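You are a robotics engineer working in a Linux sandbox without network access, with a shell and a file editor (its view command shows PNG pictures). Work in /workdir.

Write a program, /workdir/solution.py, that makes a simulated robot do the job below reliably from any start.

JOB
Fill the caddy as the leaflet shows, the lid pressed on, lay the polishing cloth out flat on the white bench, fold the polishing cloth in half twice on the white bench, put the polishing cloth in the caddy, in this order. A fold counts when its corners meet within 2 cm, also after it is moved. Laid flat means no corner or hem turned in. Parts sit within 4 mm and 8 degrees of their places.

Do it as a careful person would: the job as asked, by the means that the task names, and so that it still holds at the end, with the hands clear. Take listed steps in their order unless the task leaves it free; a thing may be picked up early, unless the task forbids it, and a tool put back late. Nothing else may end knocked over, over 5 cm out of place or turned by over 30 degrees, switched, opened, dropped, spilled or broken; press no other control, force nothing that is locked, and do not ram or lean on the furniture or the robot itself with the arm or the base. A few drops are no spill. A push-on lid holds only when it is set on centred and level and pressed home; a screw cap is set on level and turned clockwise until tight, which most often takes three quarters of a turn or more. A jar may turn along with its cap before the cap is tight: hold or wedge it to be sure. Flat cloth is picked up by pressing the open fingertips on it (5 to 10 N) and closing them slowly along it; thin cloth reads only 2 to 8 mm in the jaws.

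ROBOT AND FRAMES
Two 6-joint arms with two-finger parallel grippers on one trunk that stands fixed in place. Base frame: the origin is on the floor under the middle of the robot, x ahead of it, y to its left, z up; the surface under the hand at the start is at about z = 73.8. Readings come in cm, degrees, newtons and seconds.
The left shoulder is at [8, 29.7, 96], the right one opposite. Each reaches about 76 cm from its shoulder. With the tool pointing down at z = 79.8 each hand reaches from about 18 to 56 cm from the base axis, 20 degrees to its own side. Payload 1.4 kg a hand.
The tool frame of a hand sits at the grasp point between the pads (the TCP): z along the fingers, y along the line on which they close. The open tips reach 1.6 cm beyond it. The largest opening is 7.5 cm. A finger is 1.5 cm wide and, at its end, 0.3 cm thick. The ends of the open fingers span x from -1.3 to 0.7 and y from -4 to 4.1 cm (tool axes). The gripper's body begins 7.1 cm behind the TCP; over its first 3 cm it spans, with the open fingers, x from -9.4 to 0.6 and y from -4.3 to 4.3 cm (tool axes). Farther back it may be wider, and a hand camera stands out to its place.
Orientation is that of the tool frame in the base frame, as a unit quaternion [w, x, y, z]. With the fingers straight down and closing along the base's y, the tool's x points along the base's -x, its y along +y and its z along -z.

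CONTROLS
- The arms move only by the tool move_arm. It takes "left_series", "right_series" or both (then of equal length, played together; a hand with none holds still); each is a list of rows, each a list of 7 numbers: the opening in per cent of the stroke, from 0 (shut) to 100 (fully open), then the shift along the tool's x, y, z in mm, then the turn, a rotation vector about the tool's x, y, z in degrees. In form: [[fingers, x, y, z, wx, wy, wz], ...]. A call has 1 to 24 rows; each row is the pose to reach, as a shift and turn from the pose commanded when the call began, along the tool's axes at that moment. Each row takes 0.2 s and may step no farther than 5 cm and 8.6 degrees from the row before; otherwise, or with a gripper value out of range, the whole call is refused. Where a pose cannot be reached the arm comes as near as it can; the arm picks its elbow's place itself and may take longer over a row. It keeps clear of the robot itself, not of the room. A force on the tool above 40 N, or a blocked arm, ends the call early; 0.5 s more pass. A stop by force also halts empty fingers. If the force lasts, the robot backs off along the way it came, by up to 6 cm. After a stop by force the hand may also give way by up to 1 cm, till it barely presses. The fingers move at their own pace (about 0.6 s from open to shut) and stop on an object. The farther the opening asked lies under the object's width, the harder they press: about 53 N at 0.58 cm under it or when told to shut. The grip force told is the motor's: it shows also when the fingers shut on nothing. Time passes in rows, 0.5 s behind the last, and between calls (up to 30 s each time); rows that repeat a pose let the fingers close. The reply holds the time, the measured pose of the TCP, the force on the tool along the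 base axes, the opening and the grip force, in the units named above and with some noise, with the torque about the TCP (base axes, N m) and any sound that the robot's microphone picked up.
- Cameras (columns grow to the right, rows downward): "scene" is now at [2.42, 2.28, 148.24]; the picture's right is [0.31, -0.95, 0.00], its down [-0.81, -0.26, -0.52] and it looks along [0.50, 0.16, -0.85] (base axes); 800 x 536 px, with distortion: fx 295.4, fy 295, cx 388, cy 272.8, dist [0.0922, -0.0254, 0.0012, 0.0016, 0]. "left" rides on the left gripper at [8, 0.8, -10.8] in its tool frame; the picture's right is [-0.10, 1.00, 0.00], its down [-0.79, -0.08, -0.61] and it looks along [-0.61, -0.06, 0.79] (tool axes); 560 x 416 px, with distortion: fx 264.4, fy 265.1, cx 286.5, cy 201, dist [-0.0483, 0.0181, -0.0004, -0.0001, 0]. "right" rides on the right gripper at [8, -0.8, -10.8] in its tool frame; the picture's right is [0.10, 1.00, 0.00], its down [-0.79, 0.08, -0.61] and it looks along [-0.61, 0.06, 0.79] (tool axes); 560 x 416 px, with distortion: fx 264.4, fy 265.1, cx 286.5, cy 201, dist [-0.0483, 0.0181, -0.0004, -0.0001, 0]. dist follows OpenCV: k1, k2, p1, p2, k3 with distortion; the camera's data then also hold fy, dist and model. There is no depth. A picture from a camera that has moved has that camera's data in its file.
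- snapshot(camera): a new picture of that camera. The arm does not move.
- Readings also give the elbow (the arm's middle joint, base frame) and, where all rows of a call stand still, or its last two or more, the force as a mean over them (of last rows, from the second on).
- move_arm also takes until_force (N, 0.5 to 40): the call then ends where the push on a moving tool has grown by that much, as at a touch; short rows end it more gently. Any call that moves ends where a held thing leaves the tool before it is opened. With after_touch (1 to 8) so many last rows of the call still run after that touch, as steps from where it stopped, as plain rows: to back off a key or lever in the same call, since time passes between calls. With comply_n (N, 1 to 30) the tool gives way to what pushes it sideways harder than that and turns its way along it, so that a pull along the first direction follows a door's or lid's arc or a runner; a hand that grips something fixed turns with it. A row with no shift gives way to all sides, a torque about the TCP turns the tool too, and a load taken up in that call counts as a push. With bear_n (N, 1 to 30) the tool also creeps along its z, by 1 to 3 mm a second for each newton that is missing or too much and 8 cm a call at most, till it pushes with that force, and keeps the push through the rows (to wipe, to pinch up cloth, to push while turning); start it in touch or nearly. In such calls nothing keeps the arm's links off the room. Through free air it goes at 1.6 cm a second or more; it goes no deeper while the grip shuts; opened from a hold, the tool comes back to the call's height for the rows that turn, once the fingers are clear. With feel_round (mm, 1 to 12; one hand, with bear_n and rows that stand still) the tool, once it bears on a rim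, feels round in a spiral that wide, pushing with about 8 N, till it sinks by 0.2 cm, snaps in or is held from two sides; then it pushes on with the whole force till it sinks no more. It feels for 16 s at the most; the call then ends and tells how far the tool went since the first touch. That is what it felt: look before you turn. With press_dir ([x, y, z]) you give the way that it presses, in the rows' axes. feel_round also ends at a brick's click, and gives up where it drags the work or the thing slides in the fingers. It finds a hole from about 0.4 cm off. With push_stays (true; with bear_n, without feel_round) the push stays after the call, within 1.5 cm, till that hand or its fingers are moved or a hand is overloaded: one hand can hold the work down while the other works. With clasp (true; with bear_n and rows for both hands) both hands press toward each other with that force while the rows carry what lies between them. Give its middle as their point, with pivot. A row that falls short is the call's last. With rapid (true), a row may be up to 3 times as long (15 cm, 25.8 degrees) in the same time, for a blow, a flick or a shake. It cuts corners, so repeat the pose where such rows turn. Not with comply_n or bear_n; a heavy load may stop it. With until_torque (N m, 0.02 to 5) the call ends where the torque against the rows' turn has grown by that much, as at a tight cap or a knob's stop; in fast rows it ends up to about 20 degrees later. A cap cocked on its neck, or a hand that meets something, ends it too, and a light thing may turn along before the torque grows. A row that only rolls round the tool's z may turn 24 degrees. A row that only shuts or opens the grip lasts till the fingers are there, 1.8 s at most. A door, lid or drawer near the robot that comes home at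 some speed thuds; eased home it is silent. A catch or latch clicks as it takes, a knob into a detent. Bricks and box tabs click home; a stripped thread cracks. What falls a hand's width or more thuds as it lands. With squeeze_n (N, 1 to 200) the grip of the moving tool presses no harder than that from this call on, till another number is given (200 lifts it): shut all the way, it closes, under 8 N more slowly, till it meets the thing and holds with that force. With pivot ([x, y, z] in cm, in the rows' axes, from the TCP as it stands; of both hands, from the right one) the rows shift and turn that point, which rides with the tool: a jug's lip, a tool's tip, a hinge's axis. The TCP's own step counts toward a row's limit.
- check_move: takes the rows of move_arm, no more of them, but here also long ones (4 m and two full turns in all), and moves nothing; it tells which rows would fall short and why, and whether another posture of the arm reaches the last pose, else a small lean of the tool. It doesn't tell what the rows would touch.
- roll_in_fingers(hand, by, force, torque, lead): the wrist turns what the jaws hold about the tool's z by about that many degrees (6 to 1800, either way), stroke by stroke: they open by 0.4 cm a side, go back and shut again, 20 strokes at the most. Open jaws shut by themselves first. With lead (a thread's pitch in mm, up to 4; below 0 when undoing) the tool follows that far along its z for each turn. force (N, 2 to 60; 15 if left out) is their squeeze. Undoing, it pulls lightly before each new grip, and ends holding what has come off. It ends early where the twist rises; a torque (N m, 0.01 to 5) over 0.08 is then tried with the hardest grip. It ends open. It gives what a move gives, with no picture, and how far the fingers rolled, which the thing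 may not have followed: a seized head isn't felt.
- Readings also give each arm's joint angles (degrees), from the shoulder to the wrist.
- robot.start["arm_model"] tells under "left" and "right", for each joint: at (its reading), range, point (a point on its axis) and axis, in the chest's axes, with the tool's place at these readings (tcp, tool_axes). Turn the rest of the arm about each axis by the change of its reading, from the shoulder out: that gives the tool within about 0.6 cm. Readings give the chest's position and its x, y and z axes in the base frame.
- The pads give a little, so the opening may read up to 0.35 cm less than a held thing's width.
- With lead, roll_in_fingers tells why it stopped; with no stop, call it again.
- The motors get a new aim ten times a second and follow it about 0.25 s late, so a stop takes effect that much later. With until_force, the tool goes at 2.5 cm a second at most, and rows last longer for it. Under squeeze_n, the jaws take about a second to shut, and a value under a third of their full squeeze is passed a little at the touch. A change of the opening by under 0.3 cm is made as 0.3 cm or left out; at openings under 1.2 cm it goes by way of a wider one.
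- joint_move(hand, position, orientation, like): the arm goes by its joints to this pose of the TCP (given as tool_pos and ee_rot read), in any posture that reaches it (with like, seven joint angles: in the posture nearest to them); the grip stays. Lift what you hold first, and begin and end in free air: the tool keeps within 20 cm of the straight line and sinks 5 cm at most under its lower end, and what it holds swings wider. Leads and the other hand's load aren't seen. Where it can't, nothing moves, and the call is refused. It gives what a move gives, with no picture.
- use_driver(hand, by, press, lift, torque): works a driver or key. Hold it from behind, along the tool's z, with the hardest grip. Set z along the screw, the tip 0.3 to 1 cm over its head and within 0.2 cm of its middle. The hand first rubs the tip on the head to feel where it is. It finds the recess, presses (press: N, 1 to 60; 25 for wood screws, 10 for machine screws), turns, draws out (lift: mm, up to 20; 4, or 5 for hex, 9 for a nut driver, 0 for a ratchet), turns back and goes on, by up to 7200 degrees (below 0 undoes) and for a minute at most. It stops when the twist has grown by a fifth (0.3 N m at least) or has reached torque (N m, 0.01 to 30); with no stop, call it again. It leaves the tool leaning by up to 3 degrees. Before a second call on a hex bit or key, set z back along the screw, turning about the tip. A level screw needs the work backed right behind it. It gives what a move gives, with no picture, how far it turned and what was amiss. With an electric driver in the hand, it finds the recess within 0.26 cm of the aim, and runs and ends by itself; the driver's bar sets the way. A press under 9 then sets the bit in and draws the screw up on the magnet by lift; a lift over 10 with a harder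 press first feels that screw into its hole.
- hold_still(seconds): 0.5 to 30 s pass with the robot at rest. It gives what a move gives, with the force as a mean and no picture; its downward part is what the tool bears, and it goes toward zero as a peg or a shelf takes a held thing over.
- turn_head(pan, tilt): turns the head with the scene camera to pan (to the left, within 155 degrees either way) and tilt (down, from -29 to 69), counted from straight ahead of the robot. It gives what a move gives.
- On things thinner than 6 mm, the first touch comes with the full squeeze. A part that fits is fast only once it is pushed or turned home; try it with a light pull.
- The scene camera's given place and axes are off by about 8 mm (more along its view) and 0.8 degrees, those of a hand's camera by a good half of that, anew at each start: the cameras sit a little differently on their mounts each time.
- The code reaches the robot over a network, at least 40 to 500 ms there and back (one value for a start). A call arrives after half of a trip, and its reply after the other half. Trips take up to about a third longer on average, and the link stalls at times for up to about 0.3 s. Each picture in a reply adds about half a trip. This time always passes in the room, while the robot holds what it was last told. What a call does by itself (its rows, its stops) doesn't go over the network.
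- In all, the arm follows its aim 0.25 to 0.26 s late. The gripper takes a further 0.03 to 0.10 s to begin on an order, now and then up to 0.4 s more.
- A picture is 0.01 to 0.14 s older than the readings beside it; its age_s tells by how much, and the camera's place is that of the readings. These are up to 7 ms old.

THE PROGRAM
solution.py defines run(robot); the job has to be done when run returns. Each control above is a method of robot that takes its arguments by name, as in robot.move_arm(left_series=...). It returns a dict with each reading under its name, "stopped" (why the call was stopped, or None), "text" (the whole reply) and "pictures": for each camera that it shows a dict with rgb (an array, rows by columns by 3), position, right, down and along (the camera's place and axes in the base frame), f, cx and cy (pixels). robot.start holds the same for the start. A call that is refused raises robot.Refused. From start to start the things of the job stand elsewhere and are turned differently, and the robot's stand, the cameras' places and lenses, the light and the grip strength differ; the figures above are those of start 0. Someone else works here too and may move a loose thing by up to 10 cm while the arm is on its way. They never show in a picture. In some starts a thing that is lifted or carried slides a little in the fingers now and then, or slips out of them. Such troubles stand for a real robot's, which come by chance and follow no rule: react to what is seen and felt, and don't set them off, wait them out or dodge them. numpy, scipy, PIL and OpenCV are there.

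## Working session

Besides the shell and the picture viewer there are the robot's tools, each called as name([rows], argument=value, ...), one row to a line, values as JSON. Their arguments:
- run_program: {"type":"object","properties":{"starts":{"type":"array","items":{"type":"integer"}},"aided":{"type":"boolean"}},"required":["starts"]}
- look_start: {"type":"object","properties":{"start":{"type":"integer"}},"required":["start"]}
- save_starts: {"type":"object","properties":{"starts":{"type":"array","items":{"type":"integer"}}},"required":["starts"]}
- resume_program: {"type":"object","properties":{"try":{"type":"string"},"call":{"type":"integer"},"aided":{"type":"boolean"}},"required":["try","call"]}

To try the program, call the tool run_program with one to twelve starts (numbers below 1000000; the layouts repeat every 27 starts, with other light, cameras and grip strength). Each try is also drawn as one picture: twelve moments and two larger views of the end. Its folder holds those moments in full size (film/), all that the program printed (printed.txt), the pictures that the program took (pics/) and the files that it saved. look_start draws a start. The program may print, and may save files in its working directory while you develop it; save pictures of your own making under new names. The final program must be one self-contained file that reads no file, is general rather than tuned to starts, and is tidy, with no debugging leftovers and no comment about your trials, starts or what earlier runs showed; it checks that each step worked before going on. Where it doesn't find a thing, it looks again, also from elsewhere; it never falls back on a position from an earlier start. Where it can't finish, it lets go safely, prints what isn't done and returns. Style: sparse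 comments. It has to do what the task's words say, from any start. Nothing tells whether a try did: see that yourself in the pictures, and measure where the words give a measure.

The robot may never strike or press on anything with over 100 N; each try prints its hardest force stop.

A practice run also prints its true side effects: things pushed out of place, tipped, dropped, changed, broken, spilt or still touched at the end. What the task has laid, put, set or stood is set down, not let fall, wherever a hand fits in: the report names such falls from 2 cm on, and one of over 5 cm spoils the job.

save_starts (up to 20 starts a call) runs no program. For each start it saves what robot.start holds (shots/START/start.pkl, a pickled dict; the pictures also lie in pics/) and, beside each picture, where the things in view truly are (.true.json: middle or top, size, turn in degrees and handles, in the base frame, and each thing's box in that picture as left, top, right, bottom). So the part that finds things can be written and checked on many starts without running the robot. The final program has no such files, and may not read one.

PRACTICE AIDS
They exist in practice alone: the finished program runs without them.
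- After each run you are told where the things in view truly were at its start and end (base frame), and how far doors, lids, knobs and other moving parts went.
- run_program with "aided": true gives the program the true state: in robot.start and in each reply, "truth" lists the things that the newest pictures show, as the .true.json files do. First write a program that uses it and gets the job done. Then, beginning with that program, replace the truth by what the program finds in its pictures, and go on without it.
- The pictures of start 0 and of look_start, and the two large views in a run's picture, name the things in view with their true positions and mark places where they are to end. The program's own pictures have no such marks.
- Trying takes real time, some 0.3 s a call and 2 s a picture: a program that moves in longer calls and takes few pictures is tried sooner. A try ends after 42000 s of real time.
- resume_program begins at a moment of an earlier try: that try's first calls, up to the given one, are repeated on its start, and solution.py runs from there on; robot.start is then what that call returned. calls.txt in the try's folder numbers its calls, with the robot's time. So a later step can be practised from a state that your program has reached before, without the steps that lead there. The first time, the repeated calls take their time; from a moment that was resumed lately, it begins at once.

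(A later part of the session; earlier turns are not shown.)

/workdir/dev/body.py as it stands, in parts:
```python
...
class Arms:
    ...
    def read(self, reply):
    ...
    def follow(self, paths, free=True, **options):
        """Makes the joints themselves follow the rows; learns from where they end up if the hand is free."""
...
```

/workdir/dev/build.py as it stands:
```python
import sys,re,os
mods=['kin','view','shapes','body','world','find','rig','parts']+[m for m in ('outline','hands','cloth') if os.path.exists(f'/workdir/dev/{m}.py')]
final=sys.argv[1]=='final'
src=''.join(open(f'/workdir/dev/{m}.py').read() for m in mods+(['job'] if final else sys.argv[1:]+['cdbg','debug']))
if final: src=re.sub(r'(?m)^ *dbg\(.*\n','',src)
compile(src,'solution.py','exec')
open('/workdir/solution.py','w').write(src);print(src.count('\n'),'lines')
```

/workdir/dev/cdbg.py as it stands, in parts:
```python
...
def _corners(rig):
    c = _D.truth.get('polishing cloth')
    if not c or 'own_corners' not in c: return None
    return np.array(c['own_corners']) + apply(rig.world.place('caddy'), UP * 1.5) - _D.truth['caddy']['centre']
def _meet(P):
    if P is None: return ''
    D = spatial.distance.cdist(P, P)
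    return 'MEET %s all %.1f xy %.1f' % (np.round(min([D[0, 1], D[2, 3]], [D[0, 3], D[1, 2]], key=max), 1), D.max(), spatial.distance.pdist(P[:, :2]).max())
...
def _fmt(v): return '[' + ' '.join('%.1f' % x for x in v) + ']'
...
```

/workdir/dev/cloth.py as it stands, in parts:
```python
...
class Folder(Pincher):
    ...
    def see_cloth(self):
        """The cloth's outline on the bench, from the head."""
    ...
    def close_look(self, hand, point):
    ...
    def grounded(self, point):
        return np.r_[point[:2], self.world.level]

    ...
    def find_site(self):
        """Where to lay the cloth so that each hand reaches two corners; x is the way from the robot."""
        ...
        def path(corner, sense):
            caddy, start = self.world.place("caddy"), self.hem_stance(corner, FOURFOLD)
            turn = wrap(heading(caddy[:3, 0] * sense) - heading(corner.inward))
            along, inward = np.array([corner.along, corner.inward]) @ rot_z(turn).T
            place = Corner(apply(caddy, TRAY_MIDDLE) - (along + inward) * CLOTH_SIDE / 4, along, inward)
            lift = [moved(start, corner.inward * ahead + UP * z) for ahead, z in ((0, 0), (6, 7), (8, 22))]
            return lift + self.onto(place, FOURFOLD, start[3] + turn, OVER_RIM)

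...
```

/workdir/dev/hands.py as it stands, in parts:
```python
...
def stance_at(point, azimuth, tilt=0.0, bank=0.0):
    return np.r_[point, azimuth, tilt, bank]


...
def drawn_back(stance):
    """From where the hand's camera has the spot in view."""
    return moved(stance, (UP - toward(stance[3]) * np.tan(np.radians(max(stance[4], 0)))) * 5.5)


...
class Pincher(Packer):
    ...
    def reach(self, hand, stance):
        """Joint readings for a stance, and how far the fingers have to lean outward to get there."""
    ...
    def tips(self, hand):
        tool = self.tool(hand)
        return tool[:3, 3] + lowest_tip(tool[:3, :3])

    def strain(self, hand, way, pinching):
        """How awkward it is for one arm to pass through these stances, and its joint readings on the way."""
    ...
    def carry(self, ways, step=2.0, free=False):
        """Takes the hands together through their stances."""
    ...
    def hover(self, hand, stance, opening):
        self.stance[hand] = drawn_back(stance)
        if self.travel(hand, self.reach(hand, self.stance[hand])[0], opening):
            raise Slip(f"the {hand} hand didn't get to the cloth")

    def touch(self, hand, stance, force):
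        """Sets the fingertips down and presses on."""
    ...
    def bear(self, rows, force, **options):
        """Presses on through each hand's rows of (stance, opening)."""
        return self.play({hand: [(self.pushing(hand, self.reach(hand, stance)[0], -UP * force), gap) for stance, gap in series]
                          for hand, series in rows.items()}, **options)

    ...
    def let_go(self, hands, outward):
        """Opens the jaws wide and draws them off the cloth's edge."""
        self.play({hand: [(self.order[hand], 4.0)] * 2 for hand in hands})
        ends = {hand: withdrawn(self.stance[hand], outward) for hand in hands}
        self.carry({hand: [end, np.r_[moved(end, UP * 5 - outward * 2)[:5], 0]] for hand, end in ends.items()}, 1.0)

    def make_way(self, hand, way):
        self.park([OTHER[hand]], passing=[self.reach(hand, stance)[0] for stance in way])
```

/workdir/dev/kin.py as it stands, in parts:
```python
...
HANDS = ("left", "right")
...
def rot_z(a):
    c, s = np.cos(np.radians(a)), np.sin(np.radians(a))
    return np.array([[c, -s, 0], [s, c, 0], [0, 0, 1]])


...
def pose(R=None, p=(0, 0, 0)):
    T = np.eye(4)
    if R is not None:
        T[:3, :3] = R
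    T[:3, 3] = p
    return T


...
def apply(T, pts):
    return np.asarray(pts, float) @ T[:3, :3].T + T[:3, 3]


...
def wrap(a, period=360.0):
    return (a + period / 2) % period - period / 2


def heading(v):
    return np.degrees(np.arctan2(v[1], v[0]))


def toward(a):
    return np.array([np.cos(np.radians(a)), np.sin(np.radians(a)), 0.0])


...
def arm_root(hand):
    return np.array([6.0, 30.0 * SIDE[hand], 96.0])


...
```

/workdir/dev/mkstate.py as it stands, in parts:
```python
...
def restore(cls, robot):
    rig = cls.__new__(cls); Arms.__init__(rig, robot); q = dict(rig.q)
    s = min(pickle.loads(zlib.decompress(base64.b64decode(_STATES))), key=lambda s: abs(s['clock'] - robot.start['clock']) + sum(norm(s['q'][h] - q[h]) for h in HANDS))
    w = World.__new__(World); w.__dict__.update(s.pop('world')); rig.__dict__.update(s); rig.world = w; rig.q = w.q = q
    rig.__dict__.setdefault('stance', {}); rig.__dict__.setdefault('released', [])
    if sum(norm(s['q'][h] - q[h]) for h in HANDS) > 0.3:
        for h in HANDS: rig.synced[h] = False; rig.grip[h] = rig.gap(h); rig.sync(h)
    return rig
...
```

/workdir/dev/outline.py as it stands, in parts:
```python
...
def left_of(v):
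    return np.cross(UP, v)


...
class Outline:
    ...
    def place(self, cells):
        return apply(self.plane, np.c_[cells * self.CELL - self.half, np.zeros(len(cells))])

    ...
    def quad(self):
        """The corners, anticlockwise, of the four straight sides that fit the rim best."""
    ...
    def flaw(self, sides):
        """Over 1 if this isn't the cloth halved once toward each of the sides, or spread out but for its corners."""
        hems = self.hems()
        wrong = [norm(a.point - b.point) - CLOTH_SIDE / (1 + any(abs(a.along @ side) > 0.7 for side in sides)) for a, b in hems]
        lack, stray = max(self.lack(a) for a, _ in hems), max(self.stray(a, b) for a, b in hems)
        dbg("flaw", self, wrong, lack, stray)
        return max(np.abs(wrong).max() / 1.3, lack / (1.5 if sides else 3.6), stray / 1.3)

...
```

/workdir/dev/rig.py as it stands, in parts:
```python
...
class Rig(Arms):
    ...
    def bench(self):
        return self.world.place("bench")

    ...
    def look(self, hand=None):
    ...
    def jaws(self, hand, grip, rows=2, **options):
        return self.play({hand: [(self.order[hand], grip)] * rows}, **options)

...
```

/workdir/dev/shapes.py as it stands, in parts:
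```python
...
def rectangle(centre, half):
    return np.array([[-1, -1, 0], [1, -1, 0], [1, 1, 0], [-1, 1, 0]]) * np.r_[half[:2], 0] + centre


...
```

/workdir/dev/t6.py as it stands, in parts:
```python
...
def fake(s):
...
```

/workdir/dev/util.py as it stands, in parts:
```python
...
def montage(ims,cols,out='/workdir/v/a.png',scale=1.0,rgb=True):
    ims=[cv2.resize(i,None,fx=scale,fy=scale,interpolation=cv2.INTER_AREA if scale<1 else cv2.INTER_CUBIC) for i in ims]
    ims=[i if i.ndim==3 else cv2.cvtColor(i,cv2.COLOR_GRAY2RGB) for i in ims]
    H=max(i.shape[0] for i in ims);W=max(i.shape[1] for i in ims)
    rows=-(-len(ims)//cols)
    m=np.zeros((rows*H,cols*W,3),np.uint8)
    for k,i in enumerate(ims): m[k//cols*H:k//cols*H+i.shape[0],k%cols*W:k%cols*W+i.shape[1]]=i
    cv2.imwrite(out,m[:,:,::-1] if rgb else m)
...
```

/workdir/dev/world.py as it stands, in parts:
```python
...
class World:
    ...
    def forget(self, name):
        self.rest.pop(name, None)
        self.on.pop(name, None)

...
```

```bash
cd /workdir/dev && cat t20.py; sed -n 1,30p t6.py | cut -c1-200; cat rig.py
```

```text
from t6 import *
import lib
exec(open('cdbg.py').read())
class Sq(Outline):
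    def __init__(s,T,half): s.q=apply(T,np.array([[-1,-1,0],[1,-1,0],[1,1,0],[-1,1,0]])*[*half,0])
    def quad(s): return s.q
def show(r,p):
    if np.isinf(p[0]): return 'inf'
    w=p[1];return '%.1f %s t%d/%d b%d/%d l%d/%d'%(p[0],('far' if p[2]['left'].inward[0]<0 else 'near') if p[3] else 'Z',*[w[h][0,4] for h in HANDS],*[abs(w[h][-1,5]) for h in HANDS],*[r.reach(h,w[h][-1])[1] for h in HANDS])
for s in map(int,sys.argv[1:]):
    r=fake(s);r.__class__=Folder;r.heap=r.heap[:0];t=time.time()
    for n in PARTS:
        if 'caddy' in r.world.on: r.world.put(n,r.seat(n),on='caddy')
        else: r.world.forget(n)
    S=r.site=r.find_site();out='%d site %s %d'%(s,S[:2,3].astype(int),round(heading(S[:3,0])))
    p=r.plan_fold(Sq(S,[14.85]*2).hems(),[]);out+=' | '+show(r,p)+' %.0fs'%(time.time()-t)
    k=(-1 if p[2]['left'].inward@S[:3,0]<0 else 1) if len(p)>1 and p[3] else -0.5
    o=Sq(S@pose(p=[7.4*k,0,0]),[7.425,14.85]);side=S[:3,0]*np.sign(k)
    b=r.plan_slide(o,side);out+=' | slide %.1f'%b[0]
    if len(b)>1:
        c=o.q.mean(0);m=[np.mean([w[i,:3] for w in b[1].values()],0) for i in (0,-1)]
        q=(o.q-m[0])@b[2].T+m[1];out+=' %s %d | '%(q.mean(0)[:2].astype(int),heading(b[2][:,0]))+show(r,r.plan_fold(hems_of(q),[b[2]@side]))
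    print(out,'%.0fs'%(time.time()-t),flush=True)
from lib import *
def fake(s):
    d=pickle.load(open(f'/workdir/shots/{s}/start.pkl','rb'));th=things(s)
    class R: start=d
    r=Packer.__new__(Packer);Arms.__init__(r,R);r.world=w=World({});w.q=r.q;tb=th['white bench_top']
    w.reset('bench',[*tb['top'][:2],tb['yaw']+90,tb['top'][2]],[.1]*4)
    for n,N in NAMES.items():
        if N in th: w.put(n,pose(rot_z(th[N]['yaw']*(n in('caddy','cork','stand'))),[*th[N]['centre'][:2],w.level]))
    if 'stand' not in w.on: w.put('stand',r.bench@pose(p=[-7,-13,0]))
    w.put('leaflet',r.bench@pose(p=[10,-7,0]))
    c=np.array(th['polishing cloth']['centre']) if 'polishing cloth' in th else None
    r.heap=np.zeros((0,3)) if c is None else c+np.random.default_rng(0).uniform(-1,1,(40,3))*[7,4,0]
    return r
if __name__=='__main__':
  def dbg(k,*a):
    global out
    if k=='plan':
        b=a[2];out+=' | %s %.1f'%(a[1],b[0])+(' %s t%d%s'%(b[1][0],b[2].tilt,' RELAY' if b[4] is not None else '') if len(b)>2 else ' (%d,%d)'%a[3:5])
  import lib;lib.dbg=dbg
  for s in map(int,sys.argv[1:]):
    r=fake(s);out='';t=time.time()
    if 'caddy' not in r.world.on: print(s,'no caddy');continue
    for n in PARTS:
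        if n in r.world.on:
            try: r.plan(n)
            except Trouble as e: pass
        r.world.put(n,r.seat(n),on='caddy')
    print(s,out,'%.0fs'%(time.time()-t))


# ---------------------------------------------------------------- looking and moving

class Rig(Arms):
    """The arms and cameras in the room; poses here are true ones, as far as the pictures tell."""

    def __init__(self, robot):
        super().__init__(robot)
        views = {hand: View(robot.snapshot(camera=hand)["pictures"][hand]) for hand in HANDS}
        self.world = World({hand: inv(fk(hand, self.q[hand])) @ views[hand].told for hand in HANDS})
        self.world.q = self.q
        self.white = {}
        self.heap = np.zeros((0, 3))
        self.fingers_seen = {}
        for hand, view in views.items():
            view.hand, view.q = hand, self.q[hand]
            self.fingers_seen[hand] = self.gap(hand) > 7 and self.world.observe_fingers(view, self.gap(hand)) > 0.7

    @property
    def bench(self):
        return self.world.place("bench")

    def tool(self, hand):
        return self.world.tool(hand, self.q[hand])

    def solve(self, hand, T, strict=True):
        q = ik(hand, T, strict)
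        if q is None:
            return None
        q = q - self.world.joint_error(hand, q)
        if strict and ((q < JOINT_MIN) | (q > JOINT_MAX)).any():
            return None
        return np.clip(q, JOINT_MIN, JOINT_MAX)

    def look(self, hand=None):
        camera = hand or "scene"
        view = View(self.robot.snapshot(camera=camera)["pictures"][camera])
        view.hand = hand
        if hand:
            view.q = self.q[hand]
            self.world.arm_moved(hand, view.q)
            if not self.fingers_seen[hand] and self.gap(hand) > 4 and not self.world.riders(hand):
                self.fingers_seen[hand] = self.world.observe_fingers(view, self.gap(hand)) > 0.7
        view.T = self.world.camera(view)
        back = inv(view.T)
        hidden = view.hull(apply(back, SHELF.corners + SHELF_AT), 3) & (hand is None)
        for other in HANDS:
            for points in gripper_parts(self.gap(other)):
                hidden |= view.hull(apply(back @ self.tool(other), points), 4)
            q = self.q[other] + self.world.joint_error(other, self.q[other])
            for a, b, radius in limbs(other, q) if other != hand else []:
                hidden |= view.hull(apply(back, np.vstack([a + BALL * (radius + 0.7), b + BALL * (radius + 0.7)])), 3)
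        view.clear = ~hidden
        if "bench" in self.world.slot:
            self.balance(view)
        dbg("look", self, view)
        return view

    def balance(self, view):
        white, weight = bench_white(view, self.bench, ~self.cover(view, "bench"))
        total, sum_ = self.white.get(view.hand, (1e-3, 1e-3 * np.percentile(view.smooth, 70, axis=(0, 1))))
        self.white[view.hand] = total, sum_ = total + weight, sum_ + weight * white
        view.white = sum_ / total

    def cover(self, view, name):
        """The pixels in which other things stand before this one."""
        def far(thing):
            return norm(self.world.place(thing)[:2, 3] - view.T[:2, 3])

        mask = np.zeros_like(view.clear)
        for other, on in self.world.on.items():
            if other in (name, "leaflet", self.world.on.get(name)) or self.world.on.get(name) in HANDS:
                continue
            if name in ("bench", "caddy") or on in HANDS or far(other) < far(name) - 1:
                mask |= view.hull(apply(inv(view.T) @ self.world.place(other), SHAPES[other].corners), 2)
        return mask

    def observe(self, view, name, need=0.5, commit=True):
        clear = view.clear
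        edge_maps(view)
        view.clear = clear & ~self.cover(view, name)
        support = self.world.observe(view, name, need, commit)
        dbg("observe", self, view, name, support)
        view.clear = clear
        return support

    def in_sight(self, view, name):
        px = view.project(apply(self.world.place(name), np.vstack([P for _, P, _ in SHAPES[name].skin()])))
        return (view.shows(px) * (sample(np.float32(self.cover(view, name)), px) < 0.5)).mean()

    def distance(self, points, skip=(), low=0.0):
        """From points to the walls and to whatever stands on the bench."""
        local = apply(inv(self.bench), points)
        room = np.minimum(BENCH_HALF[0] - local[..., 0], BENCH_HALF[1] - local[..., 1]) - 1.5
        beside = local[..., 1] + BENCH_HALF[1]
        room = np.minimum(room, np.maximum(beside + 1, local[..., 2] - 4))
        room = np.minimum(room, np.maximum(beside + 12, local[..., 2] - 19))
        for name in self.world.on:
            if name in skip or self.world.on[name] in HANDS:
                continue
            local = apply(inv(self.world.place(name)), points)
            if name == "leaflet":
                top = LEAFLET_FACE[2]
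                before = local @ unit([-top[2], 0, top[0]])
                room = np.minimum(room, np.max([before, np.abs(local[..., 1]) - top[1], local[..., 2] - top[2]], 0) - 1)
            else:
                if name == "caddy":
                    in_tray = TRAY_HALF - np.abs(local - TRAY_MIDDLE)[..., :2].max(-1)
                    local[..., 2] += low + np.clip(in_tray, 0, CADDY_TOP - CADDY_FLOOR)
                near = (local[..., 2] ** 2 < 400) & (norm(local[..., :2]) < SHAPES[name].radius + 8)
                room[near] = np.minimum(room[near], SHAPES[name].distance(local[near]))
        if len(self.heap) and "cloth" not in skip:
            room = np.minimum(room, spatial.cKDTree(self.heap).query(points, distance_upper_bound=11)[0] - 2.5)
        return np.minimum(room, 8)

    def rooms(self, hand, qs, gap, load=None, skip=()):
        """Free space round the arm and its load, for each set of joint readings: to things, the trunk and the other arm."""
        qs = [q + self.world.joint_error(hand, q) for q in qs]
        local = np.vstack(gripper_parts(gap))
        grounded = local[:, 2] > -2
        if load is not None:
            local, grounded = np.vstack([local, load]), np.r_[grounded, np.ones(len(load), bool)]
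        balls = [limb_balls(hand, q) for q in qs]
        points = np.array([np.vstack([b, apply(fk(hand, q), local)]) for q, (b, _) in zip(qs, balls)])
        radii = np.r_[balls[0][1], np.zeros(len(local))]
        low = 1.3 * np.r_[0 * balls[0][1], grounded]
        things = (np.minimum(self.distance(points, skip, low), points[..., 2] - self.world.level + low) - radii).min(1)
        outer, size = points[:, 15:], radii[15:] + np.where(radii[15:] == CAMERA_SIZE, 4.0, 1.5)
        own = np.minimum(SHELF.distance(outer - SHELF_AT), norm(outer - arm_root(hand) + UP * 2) - 6) - size
        own = np.minimum(own.min(1), (norm(points[..., :2] - [-2, 0]) - radii).min(1) - 6)
        other, between = OTHER[hand], np.full(len(qs), 8.0)
        if other not in skip:
            centres, sizes = limb_balls(other, self.q[other])
            jaws = apply(fk(other, self.q[other]), np.vstack(gripper_parts(self.gap(other)))[::3])
            balls = np.c_[np.vstack([centres, jaws]), np.r_[sizes, np.ones(len(jaws))]]
            between = [apart(np.c_[P, radii], balls) - 3.5 for P in points]
        return np.c_[things, own, between]

    def room(self, *arguments, **options):
        return self.rooms(*arguments, **options).min(1)

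    def load(self, hand):
        for name in self.world.riders(hand):
            return apply(inv(self.tool(hand)) @ self.world.place(name), SHAPES[name].corners)
        return None

    def line(self, hand, goal, step=2.0, start=None, ease=True):
        """Joint readings along a straight way."""
        start = self.tool(hand) if start is None else start
        d = untwist(inv(start) @ goal)
        length = max(norm(d[:3]) / step, norm(d[3:]) / (2.2 * step), 0.01)
        t = np.linspace(0, 1, int(np.ceil(length)) + 1)[1:]
        if ease:
            t = np.r_[t[:-1], 1 - 0.25 * t[0], 1]
        return [self.solve(hand, blend(start, goal, k), False) for k in t]

    def go(self, hand, qs, grip=None, **options):
        grip = self.grip[hand] if grip is None else grip
        return self.follow({hand: [(q, grip) for q in qs]}, **options)

    def glide(self, hand, goal, step=1.5, grip=None, **options):
        return self.go(hand, self.line(hand, goal, step), grip, **options)

    def jaws(self, hand, grip, rows=2, **options):
        return self.play({hand: [(self.order[hand], grip)] * rows}, **options)

    def detours(self, hand, ends):
        """Ways by the joints between two sets of readings, from the lowest to the most roundabout."""
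        for out in (0, 9):
            for height, draw_in in ((0, 0), (8, 0), (12, 0), (16, 0), (20, 0), (25, 0), (25, 0.3), (34, 0.3)):
                sides = []
                for q in ends:
                    T = self.world.tool(hand, q)
                    up = shifted(T, UP * max(0, self.world.level + height - T[2, 3]) + [out * (T[0, 3] < 32), 0, 0])
                    sides.append([q] + self.line(hand, up, 1.5, T, False))
                middle = through(sides[0][-1], sides[1][-1])
                middle += np.outer(np.sin(np.linspace(0, np.pi, len(middle))), [0, -110, 60, 0, 0, 0]) * draw_in
                yield np.vstack([sides[0], middle, sides[1][::-1]])
        dice = np.random.default_rng(0)
        for _ in range(80 * (not self.world.riders(hand))):
            yield through(ends[0], *(0.8 * a + 0.2 * b + dice.normal(0, 18, 6) for a, b in (ends, ends[::-1])), ends[1])

    def route(self, hand, goal, gap, load=None, skip=()):
        """The first way to the goal that has room to spare, else the one with most room."""
        ends = [self.q[hand], goal]
        tight = self.rooms(hand, ends, gap, load, skip)
        best = (-np.inf, None)
        for way in self.detours(hand, ends):
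            way = np.clip(way, JOINT_MIN, JOINT_MAX)
            tips = np.array([fk(hand, q)[:3, 3] for q in way])
            allowed = np.min([tight[k] + 0.15 * norm(tips - tips[-k])[:, None] - 0.3 for k in (0, 1)], 0)
            spare = (self.rooms(hand, way, gap, load, skip) - np.minimum(allowed, 1.8)).min()
            if spare > best[0]:
                best = (spare, way)
            if spare > 0:
                break
        dbg("route", self, hand, len(best[1]), best[0], tight.min(1))
        if best[0] < -1.6:
            raise Blocked(f"the {hand} arm has no free way")
        return thinned(hand, best[1], 0.82 if self.synced[hand] and best[0] > 0 else 0.4)

    def travel(self, hand, goal, grip=None, load=None, skip=()):
        """Takes a hand to a pose, or to joint readings, round whatever is in its way."""
        goal = goal if goal.ndim == 1 else self.solve(hand, goal, False)
        load = self.load(hand) if load is None else load
        for _ in range(4):
            why = self.go(hand, self.route(hand, goal, max(self.gap(hand), grip or 0), load, skip), grip)
            if not why and not self.synced[hand] and self.room(hand, [self.q[hand]], self.gap(hand), load)[0] > 1.5:
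                self.sync(hand)
            if not why or not why.startswith("short"):
                return why
            # Held off by the robot's own body: lifting the wrist frees the camera.
            self.go(hand, [np.clip(self.q[hand] - [0, 0, 0, 24, 0, 0], JOINT_MIN - 2, JOINT_MAX)])
        return why

    def hides(self, hand, q, watch):
        """The share of the watched points that the arm hides from the head."""
        eye = np.array([2.0, 0.0, 148.0])
        centres, radii = limb_balls(hand, q)
        centres = np.vstack([centres, apply(fk(hand, q), [[-3, 0, -6], [0, 0, -1]])]) - eye
        aside = norm(np.cross(unit(watch - eye)[:, None], centres)) - np.r_[radii, 7, 5]
        return (aside.min(1) < 2.5).mean()

    def park(self, hands=HANDS, watch=None, passing=()):
        """Draws arms back to where they hide least of the watched points, and let the other arm pass."""
        if watch is None:
            watch = plane_grid(self.bench @ pose(p=[-13, 0, 0]), (20, 45), 5).reshape(-1, 3)
        for hand in hands:
            qs = [np.array([heading(self.bench[:3, 0]) + SIDE[hand] * turn, *bend, 0, 0])
                  for turn in (-60, -25, -10, 5, 25, 50, 80) for bend in ((-48, 100, 80), (-45, 130, 50), (15, 85, 55))]
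            qs = [q for q in qs if abs(q[0]) < JOINT_MAX[0]]
            room = self.room(hand, qs, STROKE, skip=[OTHER[hand]])
            cost = [20 * self.hides(hand, q, watch) + max(0, 5 - free) + 0.004 * np.abs(q - self.q[hand]).max()
                    + 0.5 * (q[1] > 0) for q, free in zip(qs, room)]
            for other in passing:
                cost += np.maximum([7 - apart(arm_balls(hand, q), arm_balls(OTHER[hand], other)) for q in qs], 0)
            for k in np.argsort(cost)[:3]:
                with contextlib.suppress(Blocked):
                    if np.abs(qs[k] - self.q[hand]).max() < 5 or not self.travel(hand, qs[k]):
                        break


def through(*stops):
    return np.vstack([np.linspace(a, b, int(np.abs(b - a).max() / 2) + 2) for a, b in zip(stops, stops[1:])])


def thinned(hand, way, pace=0.82):
    """As few of the joint readings as make rows of a good length, with a soft end."""
    kept = [way[0]]
    for q, following in zip(way[1:], way[2:]):
        if row_share(hand, kept[-1], following) > pace:
            kept.append(q)
    return kept[1:] + [0.25 * kept[-1] + 0.75 * way[-1], way[-1]]
```

```bash
cd /workdir/dev && cat > t30.py <<'EOF'
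from t6 import *
ims=[]
for s in range(27):
    for k in range(6):
        if os.path.exists(f'/workdir/shots/{s+27*k}/start.pkl'):
            r=fake(s+27*k)
            if 'caddy' in r.world.on: break
    r.__class__=Folder;r.heap=r.heap[:0]
    for n in PARTS:
        if n in r.world.on: r.world.forget(n)
    S=r.find_site();im=np.full((200,260,3),200,np.uint8)
    def px(P): return np.round(np.stack([130-2*P[...,1],190-2*P[...,0]],-1)).astype(np.int32)
    def rect(T,h,c,f=False):
        P=px(apply(T,rectangle([0,0,0],h)))
        cv2.fillPoly(im,[P],c) if f else cv2.polylines(im,[P],True,c)
    rect(r.bench,BENCH_HALF[:2],(255,255,255),True);rect(S,[14.85]*2,(230,200,0),True)
    rect(pose(p=SHELF_AT),[11.75,40.5],(90,90,90),True)
    if 'caddy' in r.world.on:
        C=r.world.place('caddy');cv2.fillPoly(im,[cv2.convexHull(px(apply(C,SHAPES['caddy'].corners)))],(150,90,40));rect(C@pose(p=TRAY_MIDDLE),[9.8]*2,(210,150,90),True)
    cv2.circle(im,tuple(px(r.world.place('stand')[:3,3]).tolist()),6,(0,0,255),-1)
    for h in HANDS: cv2.circle(im,tuple(px(arm_root(h)).tolist()),6,(0,0,0),-1);cv2.circle(im,tuple(px(arm_root(h)).tolist()),100,(0,160,0),1)
    cv2.putText(im,'%d: %d'%(s,heading(r.bench[:3,0])),(190,14),0,.45,(255,0,0));ims.append(im)
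montage(ims,7,scale=1.0)
EOF
python t30.py; sed -n 1,200p kin.py | grep -n "JOINT_M\|def \|^[A-Z]" 
```

```text
10:HANDS = ("left", "right")
11:SIDE = {"left": 1.0, "right": -1.0}
12:OTHER = {"left": "right", "right": "left"}
13:UP = np.array([0.0, 0.0, 1.0])
18:def unit(v):
23:def norm(v):
27:def rot_x(a):
32:def rot_y(a):
37:def rot_z(a):
42:def rot_vec(v):
46:def turn_of(R):
50:def pose(R=None, p=(0, 0, 0)):
58:def inv(T):
62:def apply(T, pts):
66:def shifted(T, d):
70:def twist(v):
74:def untwist(T):
78:def blend(A, B, t):
82:def wrap(a, period=360.0):
86:def heading(v):
90:def toward(a):
94:def tool_axes(azimuth, tilt):
101:SHOULDER_OUT, UPPER_ARM, WRIST_LINK = 2.0, 26.4, 7.4
102:FOREARM = np.array([24.5, 0.0, 6.0])
103:WRIST_TO_TCP = np.array([4.4, 0.0, 16.63])
104:TOOL_AT_ZERO = np.array([[0.0, 0, 1], [0, 1, 0], [-1, 0, 0]])
105:JOINT_MIN = np.array([-145.0, -52, 16, -87, -86, -116])
106:JOINT_MAX = np.array([145.0, 116, 172, 87, 86, 116])
109:def arm_root(hand):
113:def chain(hand, q):
127:def fk(hand, q):
131:def ik(hand, T, strict=True):
149:    if strict and ((q < JOINT_MIN) | (q > JOINT_MAX)).any():
154:def jacobian(hand, q):
```

View /workdir/v/a.png

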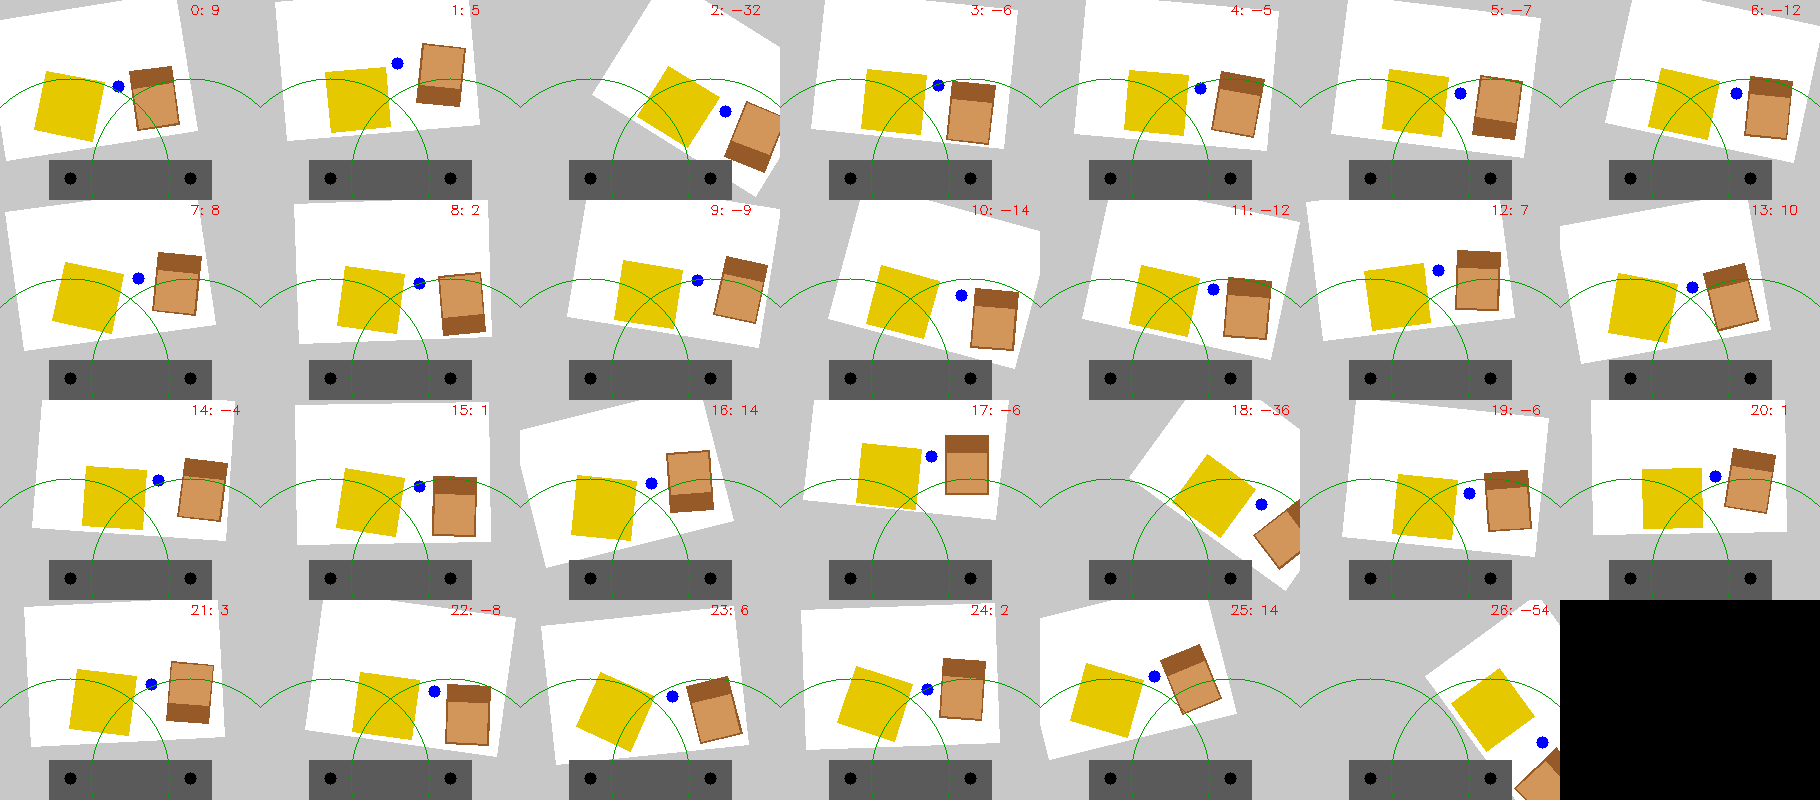

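```bash
cd /workdir/dev && for r in 072 073 080; do d=$(ls -d /workdir/runs/${r}*); echo $d; grep  'DOWN\|corner\|CLOTH\|pinch\|lay' $d/log.txt | cut -c1-200 | tr -s ' ' | head -20; done
```

```text
/workdir/runs/072_start62
3 444s CLOTH 0 area 0.99 flaw 0.35 [-0.3 -0.5 0. -0.4] 1.10 0.30 open 0.97 [0.8 0.1 0.3 1.6] 
3 444s lay 8.10 l [ 7 24]>[19 28] roll -73>-72 tilt 0 bank 0 lean 0 r [ 6 48]>[19 51] roll 42>59 tilt 12 bank 0 lean 0
6 456s corner [-0.3 0.4] seen-true [-0.2 0.5 0. ]
7 456s corner [-0. -0.4] seen-true [-0.1 -0.2 -0.2]
18 473s pinch l 1.6/8 0.20 [-91. 0. 4.] r 1.5/3 0.20 [89. 12. -4.]
22 477s DOWN l z 8.0 0.20 1[-2.7 -0.2 8.5] 
23 477s DOWN r z 8.0 0.20 2[-2.5 0.2 9.1] 
24 482s lay -4.94 l [-1 28]>[12 28] roll -55>-68 tilt 12 bank 40 lean 0 r [-1 51]>[12 51] roll 39>54 tilt 0 bank -50 lean 0
29 498s corner [ 1.2 -4.6] seen-true [ 0.2 0.1 -0.2]
30 498s corner [-0.6 -4. ] seen-true [-0.1 -0.2 -0.1]
32 501s corner [0.2 0.4] seen-true [ 0.4 0.5 -0.2]
33 501s corner [-0.1 -0.2] seen-true [-0.3 -0.3 -0.1]
36 505s DOWN l z 1.9 0.20 0[-2.7 -1.7 0.3] 1[-2.1 0.7 2.8] MEET [3.5 3.7] all 28.7 xy 28.7
37 505s DOWN r z 1.9 0.20 2[-2.1 -0.4 3.6] 3[-2.7 -1.6 0.1] MEET [3.5 3.7] all 28.7 xy 28.7
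40 510s DOWN l z 8.6 4.00 0[-2.3 0.2 0.1] 1[-2. 1. 1.1] MEET [1.3 1.1] all 29.5 xy 29.5
41 510s DOWN r z 9.0 4.00 2[-2.8 0.5 0.8] 3[-2.3 -0.2 0.1] MEET [1.3 1.1] all 29.5 xy 29.5
44 518s CLOTH 1 area 0.51 flaw 0.44 [ 0.2 0.3 -0.2 -0.3] 0.70 0.20 open 0.50 [0.1 1.1 0.8 0.1] MEET [1.3 1.1] all 29.5 xy 29.5
44 518s lay inf
44 518s lay 10.13 l [12 32]>[12 39] roll -42>43 tilt 24 bank 0 lean 0 r [18 50]>[30 39] roll -38>35 tilt 24 bank 0 lean 12
60 582s CLOTH 1 area 0.49 flaw 0.96 [ 0.1 0. -1.2 -0.1] 1.00 0.30 open 0.50 [0.2 1. 0.9 0.1] MEET [1.1 1.2] all 29.6 xy 29.6
/workdir/runs/073_start57
3 535s CLOTH 0 area 0.98 flaw 0.58 [-0.4 -0.8 -0.1 -0.3] 0.60 0.30 open 0.97 [0.1 0.1 0.3 1.4] 
3 535s lay 8.12 l [ 6 27]>[17 28] roll -80>-82 tilt 12 bank 0 lean 0 r [ 5 51]>[17 51] roll 33>47 tilt 0 bank 0 lean 0
6 547s corner [ 0.2 -0.4] seen-true [ 0.2 -0.1 -0. ]
7 547s corner [0.3 0. ] seen-true [ 0.3 0.1 -0. ]
17 564s pinch l 1.4/0 0.25 [-97. 12. 4.] r 1.3/0 0.21 [83. 0. -4.]
21 567s DOWN l z 7.9 0.25 1[-1.5 -0.7 9.7] 
22 567s DOWN r z 7.9 0.21 0[-1.7 -0.5 8.8] 
23 572s lay -5.17 l [-3 28]>[11 28] roll -73>-80 tilt 24 bank 40 lean 0 r [-3 51]>[11 51] roll 22>40 tilt -12 bank -50 lean 0
28 588s corner [ 0. -2.1] seen-true [ 2.3 -0.1 -0.9]
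29 588s corner [ 2.6 -4.2] seen-true [ 0.4 -0.2 -0.1]
31 591s corner [-2.1 -0.2] seen-true [ 0.1 -0. -0.9]
32 591s corner [-0. 0.1] seen-true [ 0.4 -0.1 -0. ]
35 595s DOWN l z 1.7 0.25 1[-2.1 -1.1 2.4] 2[-3.1 -2.6 1. ] MEET [2.8 2.3] all 29.2 xy 29.2
36 595s DOWN r z 2.2 0.21 0[-2.1 -0.8 2.7] 3[-2.8 -1.6 0.1] MEET [2.8 2.3] all 29.2 xy 29.2
39 597s DOWN l z 2.6 4.05 1[-2.5 -1.2 1. ] 2[-3.1 -2.5 0.7] MEET [1. 1.5] all 29.4 xy 29.4
40 597s DOWN r z 2.6 4.00 0[-2. -1.6 0.6] 3[-2.8 -2. 0.1] MEET [1. 1.5] all 29.4 xy 29.4
48 624s CLOTH 1 area 0.52 flaw 0.42 [ 0.3 0.5 0.2 -0.2] 0.60 0.20 open 0.52 [0.7 1. 0.7 0.1] MEET [1.2 1.5] all 29.7 xy 29.7
48 624s lay inf
48 624s lay 10.52 l [12 28]>[11 37] roll -36>38 tilt 12 bank 0 lean 0 r [17 47]>[29 41] roll -35>32 tilt 24 bank 0 lean 5
62 686s CLOTH 1 area 0.51 flaw 0.59 [-0.8 0.3 0.3 0.4] 0.60 0.20 open 0.51 [0.7 0.9 0.7 0.1] MEET [1.1 1.4] all 29.1 xy 29.1
/workdir/runs/080_start62
3 444s CLOTH 0 area 0.99 flaw 0.37 [-0.3 -0.5 0. -0.4] 1.10 0.30 open 0.97 [0.8 0.1 0.3 1.6] 
3 444s lay 8.10 l [ 7 24]>[19 28] roll -73>-72 tilt 0 bank 0 lean 0 r [ 6 48]>[19 51] roll 42>59 tilt 12 bank 0 lean 0
6 457s corner [-0.3 0.4] seen-true [-0.2 0.4 0. ]
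7 457s corner [-0. -0.4] seen-true [-0. -0.2 -0.2]
20 475s pinch l 1.4/0 0.28 [-91. 0. 4.] r 1.4/1 0.20 [89. 12. -3.] -0.1 1.2
22 477s DOWN l z 8.0 0.28 1[-1.4 -1.1 8. ] 
23 477s DOWN r z 8.0 0.20 2[-1.6 0.9 9.4] 
26 488s lay -4.94 l [-1 28]>[12 28] roll -55>-68 tilt 12 bank 40 lean 0 r [-1 51]>[12 51] roll 39>54 tilt 0 bank -50 lean 0
31 505s corner [-0.6 -1.6] seen-true [ 0.2 0.2 -0.3]
32 505s corner [ 1.3 -3.4] seen-true [-0.1 -0.2 -0.1]
34 508s corner [0.1 0.2] seen-true [ 0.2 0.5 -0.4]
35 508s corner [-0.2 -0.2] seen-true [-0.3 -0.4 -0.1]
38 511s DOWN l z 2.0 0.28 0[-2.8 -1.8 0.4] 1[-0.9 -0.5 1.1] MEET [2.4 1.7] all 28.9 xy 28.9
39 511s DOWN r z 1.9 0.20 2[-2.2 -1.4 1.7] 3[-2.7 -1.5 0.1] MEET [2.4 1.7] all 28.9 xy 28.9
42 516s DOWN l z 8.9 3.96 0[-2.6 0.2 0.2] 1[-1.1 0.4 0.5] MEET [1.5 1.3] all 30.1 xy 30.1
43 516s DOWN r z 9.0 4.00 2[-3.8 0.5 0.5] 3[-2.6 -0. 0.1] MEET [1.5 1.3] all 30.1 xy 30.1
46 524s CLOTH 1 area 0.51 flaw 0.53 [ 0.4 0.2 -0.4 0.4] 0.80 0.40 open 0.51 [0.2 0.5 0.5 0.1] MEET [1.5 1.3] all 30.1 xy 30.1
46 524s lay inf
46 524s lay 10.01 l [14 30]>[10 37] roll -37>38 tilt 12 bank 0 lean 0 r [19 49]>[28 41] roll -32>30 tilt 24 bank 0 lean 4
62 588s CLOTH 1 area 0.50 flaw 0.49 [ 0.5 0.2 0.4 -0.6] 0.70 0.40 open 0.51 [0.2 0.4 0.5 0.1] MEET [1.5 1.3] all 30.1 xy 30.1
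```

```bash
cd /workdir/dev && cat > e25.py <<'EOF'
def tell(rig, hand, corner, tag):
    v = rig.look(hand); cv2.imwrite('m%03d.jpg' % _D.calls, v.rgb[20:320, 115:455, ::-1]); P = _corners(rig); A = np.array([corner.along, corner.inward, UP])
    say('T', tag, '%.2f' % rig.gap(hand), 'tip', _fmt(A @ (rig.tips(hand) - rig.grounded(corner.point))), *[_fmt(A @ (p - P.mean(0))) for p in P], _meet(P))
def trial(rig, corner, aside, bank, deep, wide=4.5):
    def at(x, z, gap, b=bank):
        p = rig.grounded(corner.at(aside, x + gap / 2 * np.cos(np.radians(b)))) + UP * (z + gap / 2 * np.sin(np.radians(b)))
        return stance_at(p, az, 0, b * np.sign(left_of(toward(az)) @ corner.inward))
    def way(): return np.array([at(-1.5, .3, wide), at(deep, .3, wide), at(6, 7, 0, 30), at(9, 19, 0, 0), at(16, 15, 0, 0), at(7, 9.5, 0, 15), at(2.5, 4.5, 0, 40), at(0, 2, 0, 50)])
    opts = []
    for hand in HANDS:
        for t in (0, 180):
            az = heading(corner.along) + t; ah = heading(corner.point - arm_root(hand)); az = ah + wrap(az - ah)
            W = way(); opts.append((rig.strain(hand, W, False)[0] + abs(az - ah) / 100 + rig.reach(hand, W[0])[1], hand, az))
    cost, hand, az = min(opts); say('opts', opts)
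    rig.make_way(hand, way()); rig.hover(hand, way()[0], wide)
    corner = rig.close_look(hand, corner.point).corner(corner, FOLDED) or corner; W = way()
    rig.touch(hand, W[0], 3); tell(rig, hand, corner, 'touch')
    rig.bear({hand: [(s, wide) for s in np.linspace(W[0], W[1], 10)]}, 2); tell(rig, hand, corner, 'in')
    for g, z in ((3, .4), (2, .6), (1, .9), (0, 1.2)):
        rig.follow({hand: [(rig.reach(hand, at(deep + z - .3, z, g))[0], g)] * 2}, False, squeeze_n=8)
    rig.jaws(hand, 0); rig.stance[hand] = at(deep + .9, 1.2, 0); tell(rig, hand, corner, 'shut')
    rig.carry({hand: W[2:4]}, 1.5, True); tell(rig, hand, corner, 'up')
    rig.carry({hand: W[4:]}, 1.2, True); tell(rig, hand, corner, 'down')
    rig.let_go([hand], -corner.inward); tell(rig, hand, corner, 'off')
def run(robot):
    rig = restore(Folder, robot); sides = rig.sides
    for aside in (7.0, 4.0):
        outline = rig.see_cloth()
        if outline.flaw(sides) > 3: break
        trial(rig, max(outline.hem(-sides[0]), key=lambda end: end.point @ sides[1]), aside, 58, 2.0)
    rig.see_cloth()
EOF
python build.py state e25
```

```text
2857 lines
```

resume_program(try="072_start62", call=351, aided=true)

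```text
start 62: the program ran to its end; ended at 786 s after 54 calls; force stops 0; side effects: none; picture: runs/090_start62/film.png
truly, at the start (base frame, cm): caddy middle [43.3, -35.8, 74.8], turned 95.0 degrees; beeswax tin middle [40.4, -9.2, 75.5], turned -154.0 degrees; round wax brush middle [62.6, -11.0, 78.8], turned -18.0 degrees; small oil flask middle [43.5, -20.6, 77.4], turned 171.0 degrees; cork block middle [62.1, 7.3, 75.7], turned 7.0 degrees; tin lid middle [54.2, 1.4, 73.8], turned 74.0 degrees; polishing cloth middle [45.7, 29.8, 75.3], its own corners [[49.3, 26.7, 73.4], [53.8, 34.4, 76.4], [46.0, 34.9, 74.5], [32.7, 26.7, 73.4]], 24% lying open; white bench top [60.1, -1.3, 73.3], turned -88.0 degrees; caddy top [47.2, -35.4, 73.9], turned 95.0 degrees; brush stand middle [53.6, -14.5, 74.5], turned -88.0 degrees
truly, at the end (base frame, cm): caddy middle [43.3, -35.8, 74.8], turned 95.0 degrees; beeswax tin middle [33.1, -43.9, 76.1], turned 151.0 degrees; round wax brush middle [32.6, -38.7, 79.4], turned -82.0 degrees; small oil flask middle [32.3, -34.3, 78.0], turned -144.0 degrees; cork block middle [31.7, -28.9, 76.3], turned -84.0 degrees; tin lid middle [33.1, -43.9, 78.0], turned 10.0 degrees; polishing cloth middle [39.0, 11.6, 74.1], its own corners [[32.3, 4.7, 73.9], [32.7, 4.8, 74.5], [32.1, 3.9, 73.4], [31.5, 6.5, 73.8]], 25% lying open; white bench top [60.1, -1.3, 73.3], turned -88.0 degrees; caddy top [47.2, -35.4, 73.9], turned 95.0 degrees
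G26 G27 G26 real 182s
```

```bash
cd /workdir/dev && ./ll 200 6 0.9
```

```text
3 701s CLOTH 2 area 0.26 flaw 0.60 [ 0.8  0.3  0.2 -0.1] 0.90 0.10 open 0.26 [0.9 1.9 0.1 0.6] MEET [1.3 1.4] all 1.9 xy 1.7
3 701s opts [(np.float64(0.41065897795516043), 'left', np.float64(3.5133461919175772)), (np.float64(inf), 'left', np.float64(-176.4866538080824)), (np.float64(79.6389567324527), 'right', np.float64(3.
10 714s T touch 4.44 tip [7.0 -0.4 2.0] [0.5 0.5 0.0] [0.1 -0.1 1.0] [0.1 0.4 -0.8] [-0.7 -0.7 -0.3] MEET [1.3 1.4] all 1.9 xy 1.7
12 717s T in 4.48 tip [7.2 2.9 2.1] [0.5 0.5 -0.1] [0.0 -0.2 1.0] [0.1 0.4 -0.8] [-0.6 -0.7 -0.2] MEET [1.4 1.4] all 1.9 xy 1.7
15 721s   ! {'stopped': 'stopped in row 2 (left hand): the held thing left the tool; the commanded pose is now the measure
18 724s T shut 0.34 tip [6.9 2.9 1.2] [0.4 0.5 -0.1] [0.1 -0.1 1.0] [0.1 0.4 -0.8] [-0.7 -0.8 -0.2] MEET [1.3 1.5] all 1.9 xy 1.7
20 728s T up 0.34 tip [7.0 9.1 18.9] [-0.2 0.4 -0.1] [0.3 2.3 0.8] [1.6 -3.1 -2.3] [-1.7 0.3 1.7] MEET [2.1 6.2] all 6.4 xy 5.6
23 734s T down 0.34 tip [7.1 -0.1 1.9] [-0.7 0.5 0.5] [-0.8 -0.1 0.9] [3.5 1.0 -1.0] [-2.0 -1.3 -0.3] MEET [2.4 4.9] all 6.0 xy 6.0
26 739s T off 4.04 tip [6.9 -1.6 9.0] [-0.7 0.5 0.4] [-0.7 -0.2 0.9] [3.5 0.9 -1.0] [-2.1 -1.2 -0.4] MEET [2.3 4.8] all 6.0 xy 6.0
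30 748s CLOTH 2 area 0.27 flaw 1.85 [ 2.4  0.7 -0.4  0.2] 2.30 0.60 open 0.27 [1.5 2.  0.1 0.7] MEET [2.3 4.8] all 6.0 xy 6.0
30 748s opts [(np.float64(0.4054934815115348), 'left', np.float64(6.035247148487958)), (np.float64(inf), 'left', np.float64(-173.9647528515121)), (np.float64(79.85992234908775), 'right', np.float64(6.
36 758s T touch 4.52 tip [3.9 -0.4 2.1] [-0.6 0.6 0.4] [-0.8 -0.0 0.9] [3.6 0.4 -1.0] [-2.2 -0.9 -0.4] MEET [2.3 4.8] all 6.0 xy 6.0
38 761s T in 4.52 tip [4.5 2.2 2.1] [-0.6 0.5 0.4] [-0.7 0.0 0.9] [3.6 0.4 -1.0] [-2.2 -0.9 -0.4] MEET [2.3 4.8] all 6.0 xy 6.0
44 767s T shut 0.36 tip [4.0 2.8 1.2] [-0.6 0.6 0.5] [-0.8 0.1 0.9] [3.6 0.1 -1.0] [-2.2 -0.9 -0.3] MEET [2.3 4.8] all 5.9 xy 5.9
46 771s T up 0.36 tip [3.8 9.1 19.0] [-0.1 0.4 -0.1] [0.1 1.8 0.6] [1.0 -2.2 -1.9] [-1.1 0.1 1.5] MEET [1.6 4.5] all 4.7 xy 4.1
49 778s T down 0.36 tip [4.2 -0.1 1.9] [0.1 0.2 0.0] [0.6 0.1 0.5] [0.0 1.1 -0.5] [-0.8 -1.4 -0.1] MEET [1.9 1.6] all 2.7 xy 2.7
52 782s T off 3.96 tip [3.8 -1.8 9.2] [0.2 0.3 0.0] [0.6 0.1 0.6] [0.0 1.1 -0.5] [-0.8 -1.5 -0.1] MEET [2.  1.5] all 2.7 xy 2.7
54 786s CLOTH 2 area 0.26 flaw 0.90 [ 0.6  0.  -1.1  1.2] 1.00 0.20 open 0.25 [0.6 1.2 0.1 0.5] MEET [2.  1.5] all 2.7 xy 2.7
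```

View /workdir/v/a.png

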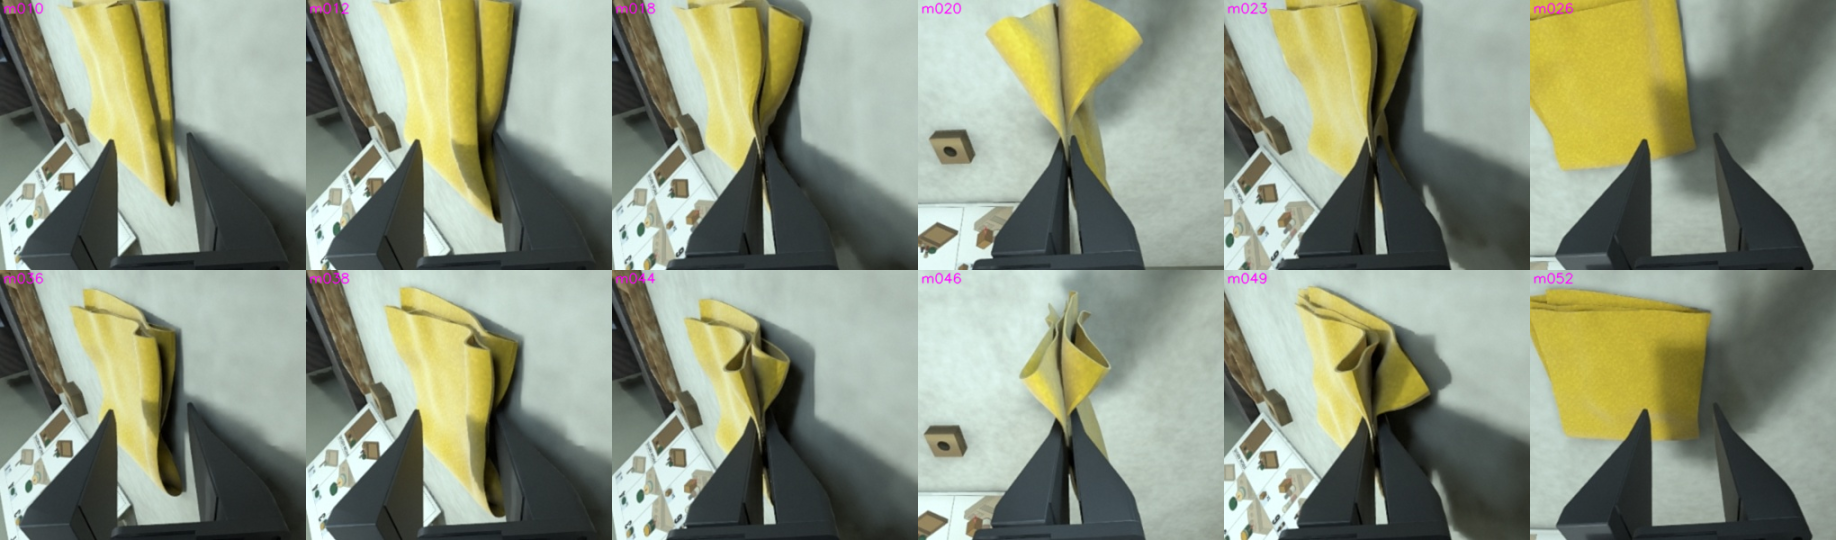

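```bash
cd /workdir/dev && python - <<'EOF'
s=open('e25.py').read()
s=s[:s.index('def run(robot)')]+'''def swivel(rig, hand, middle, by):
    az = heading(middle - arm_root(hand)) - by / 2; s = stance_at(rig.grounded(middle), az)
    rig.make_way(hand, [s]); rig.hover(hand, s, 7.4); rig.touch(hand, s, 3)
    rig.bear({hand: [(stance_at(s[:3], az + k), 7.4) for k in np.linspace(0, by, 20)]}, 3)
    rig.stance[hand] = s = stance_at(s[:3], az + by); rig.carry({hand: [drawn_back(s)]})
def run(robot):
    rig = restore(Folder, robot); sides = rig.sides
    outline = rig.see_cloth(); by = wrap(-100 - heading(outline.hem(sides[1])[0].inward))
    swivel(rig, 'left', outline.quad().mean(0), by); sides[:] = [rot_z(by) @ s for s in sides]
    for aside in (7.0, 7.0, 4.0):
        outline = rig.see_cloth()
        if outline.flaw(sides) > 3: break
        trial(rig, max(outline.hem(-sides[1]), key=lambda end: end.point @ sides[0]), aside, 58, 2.0)
    rig.see_cloth()
'''
s=s.replace("; say('opts', opts)","; say('opt', hand, cost, az)")
open('e26.py','w').write(s)
EOF
python build.py state e26
```

```text
2864 lines
```

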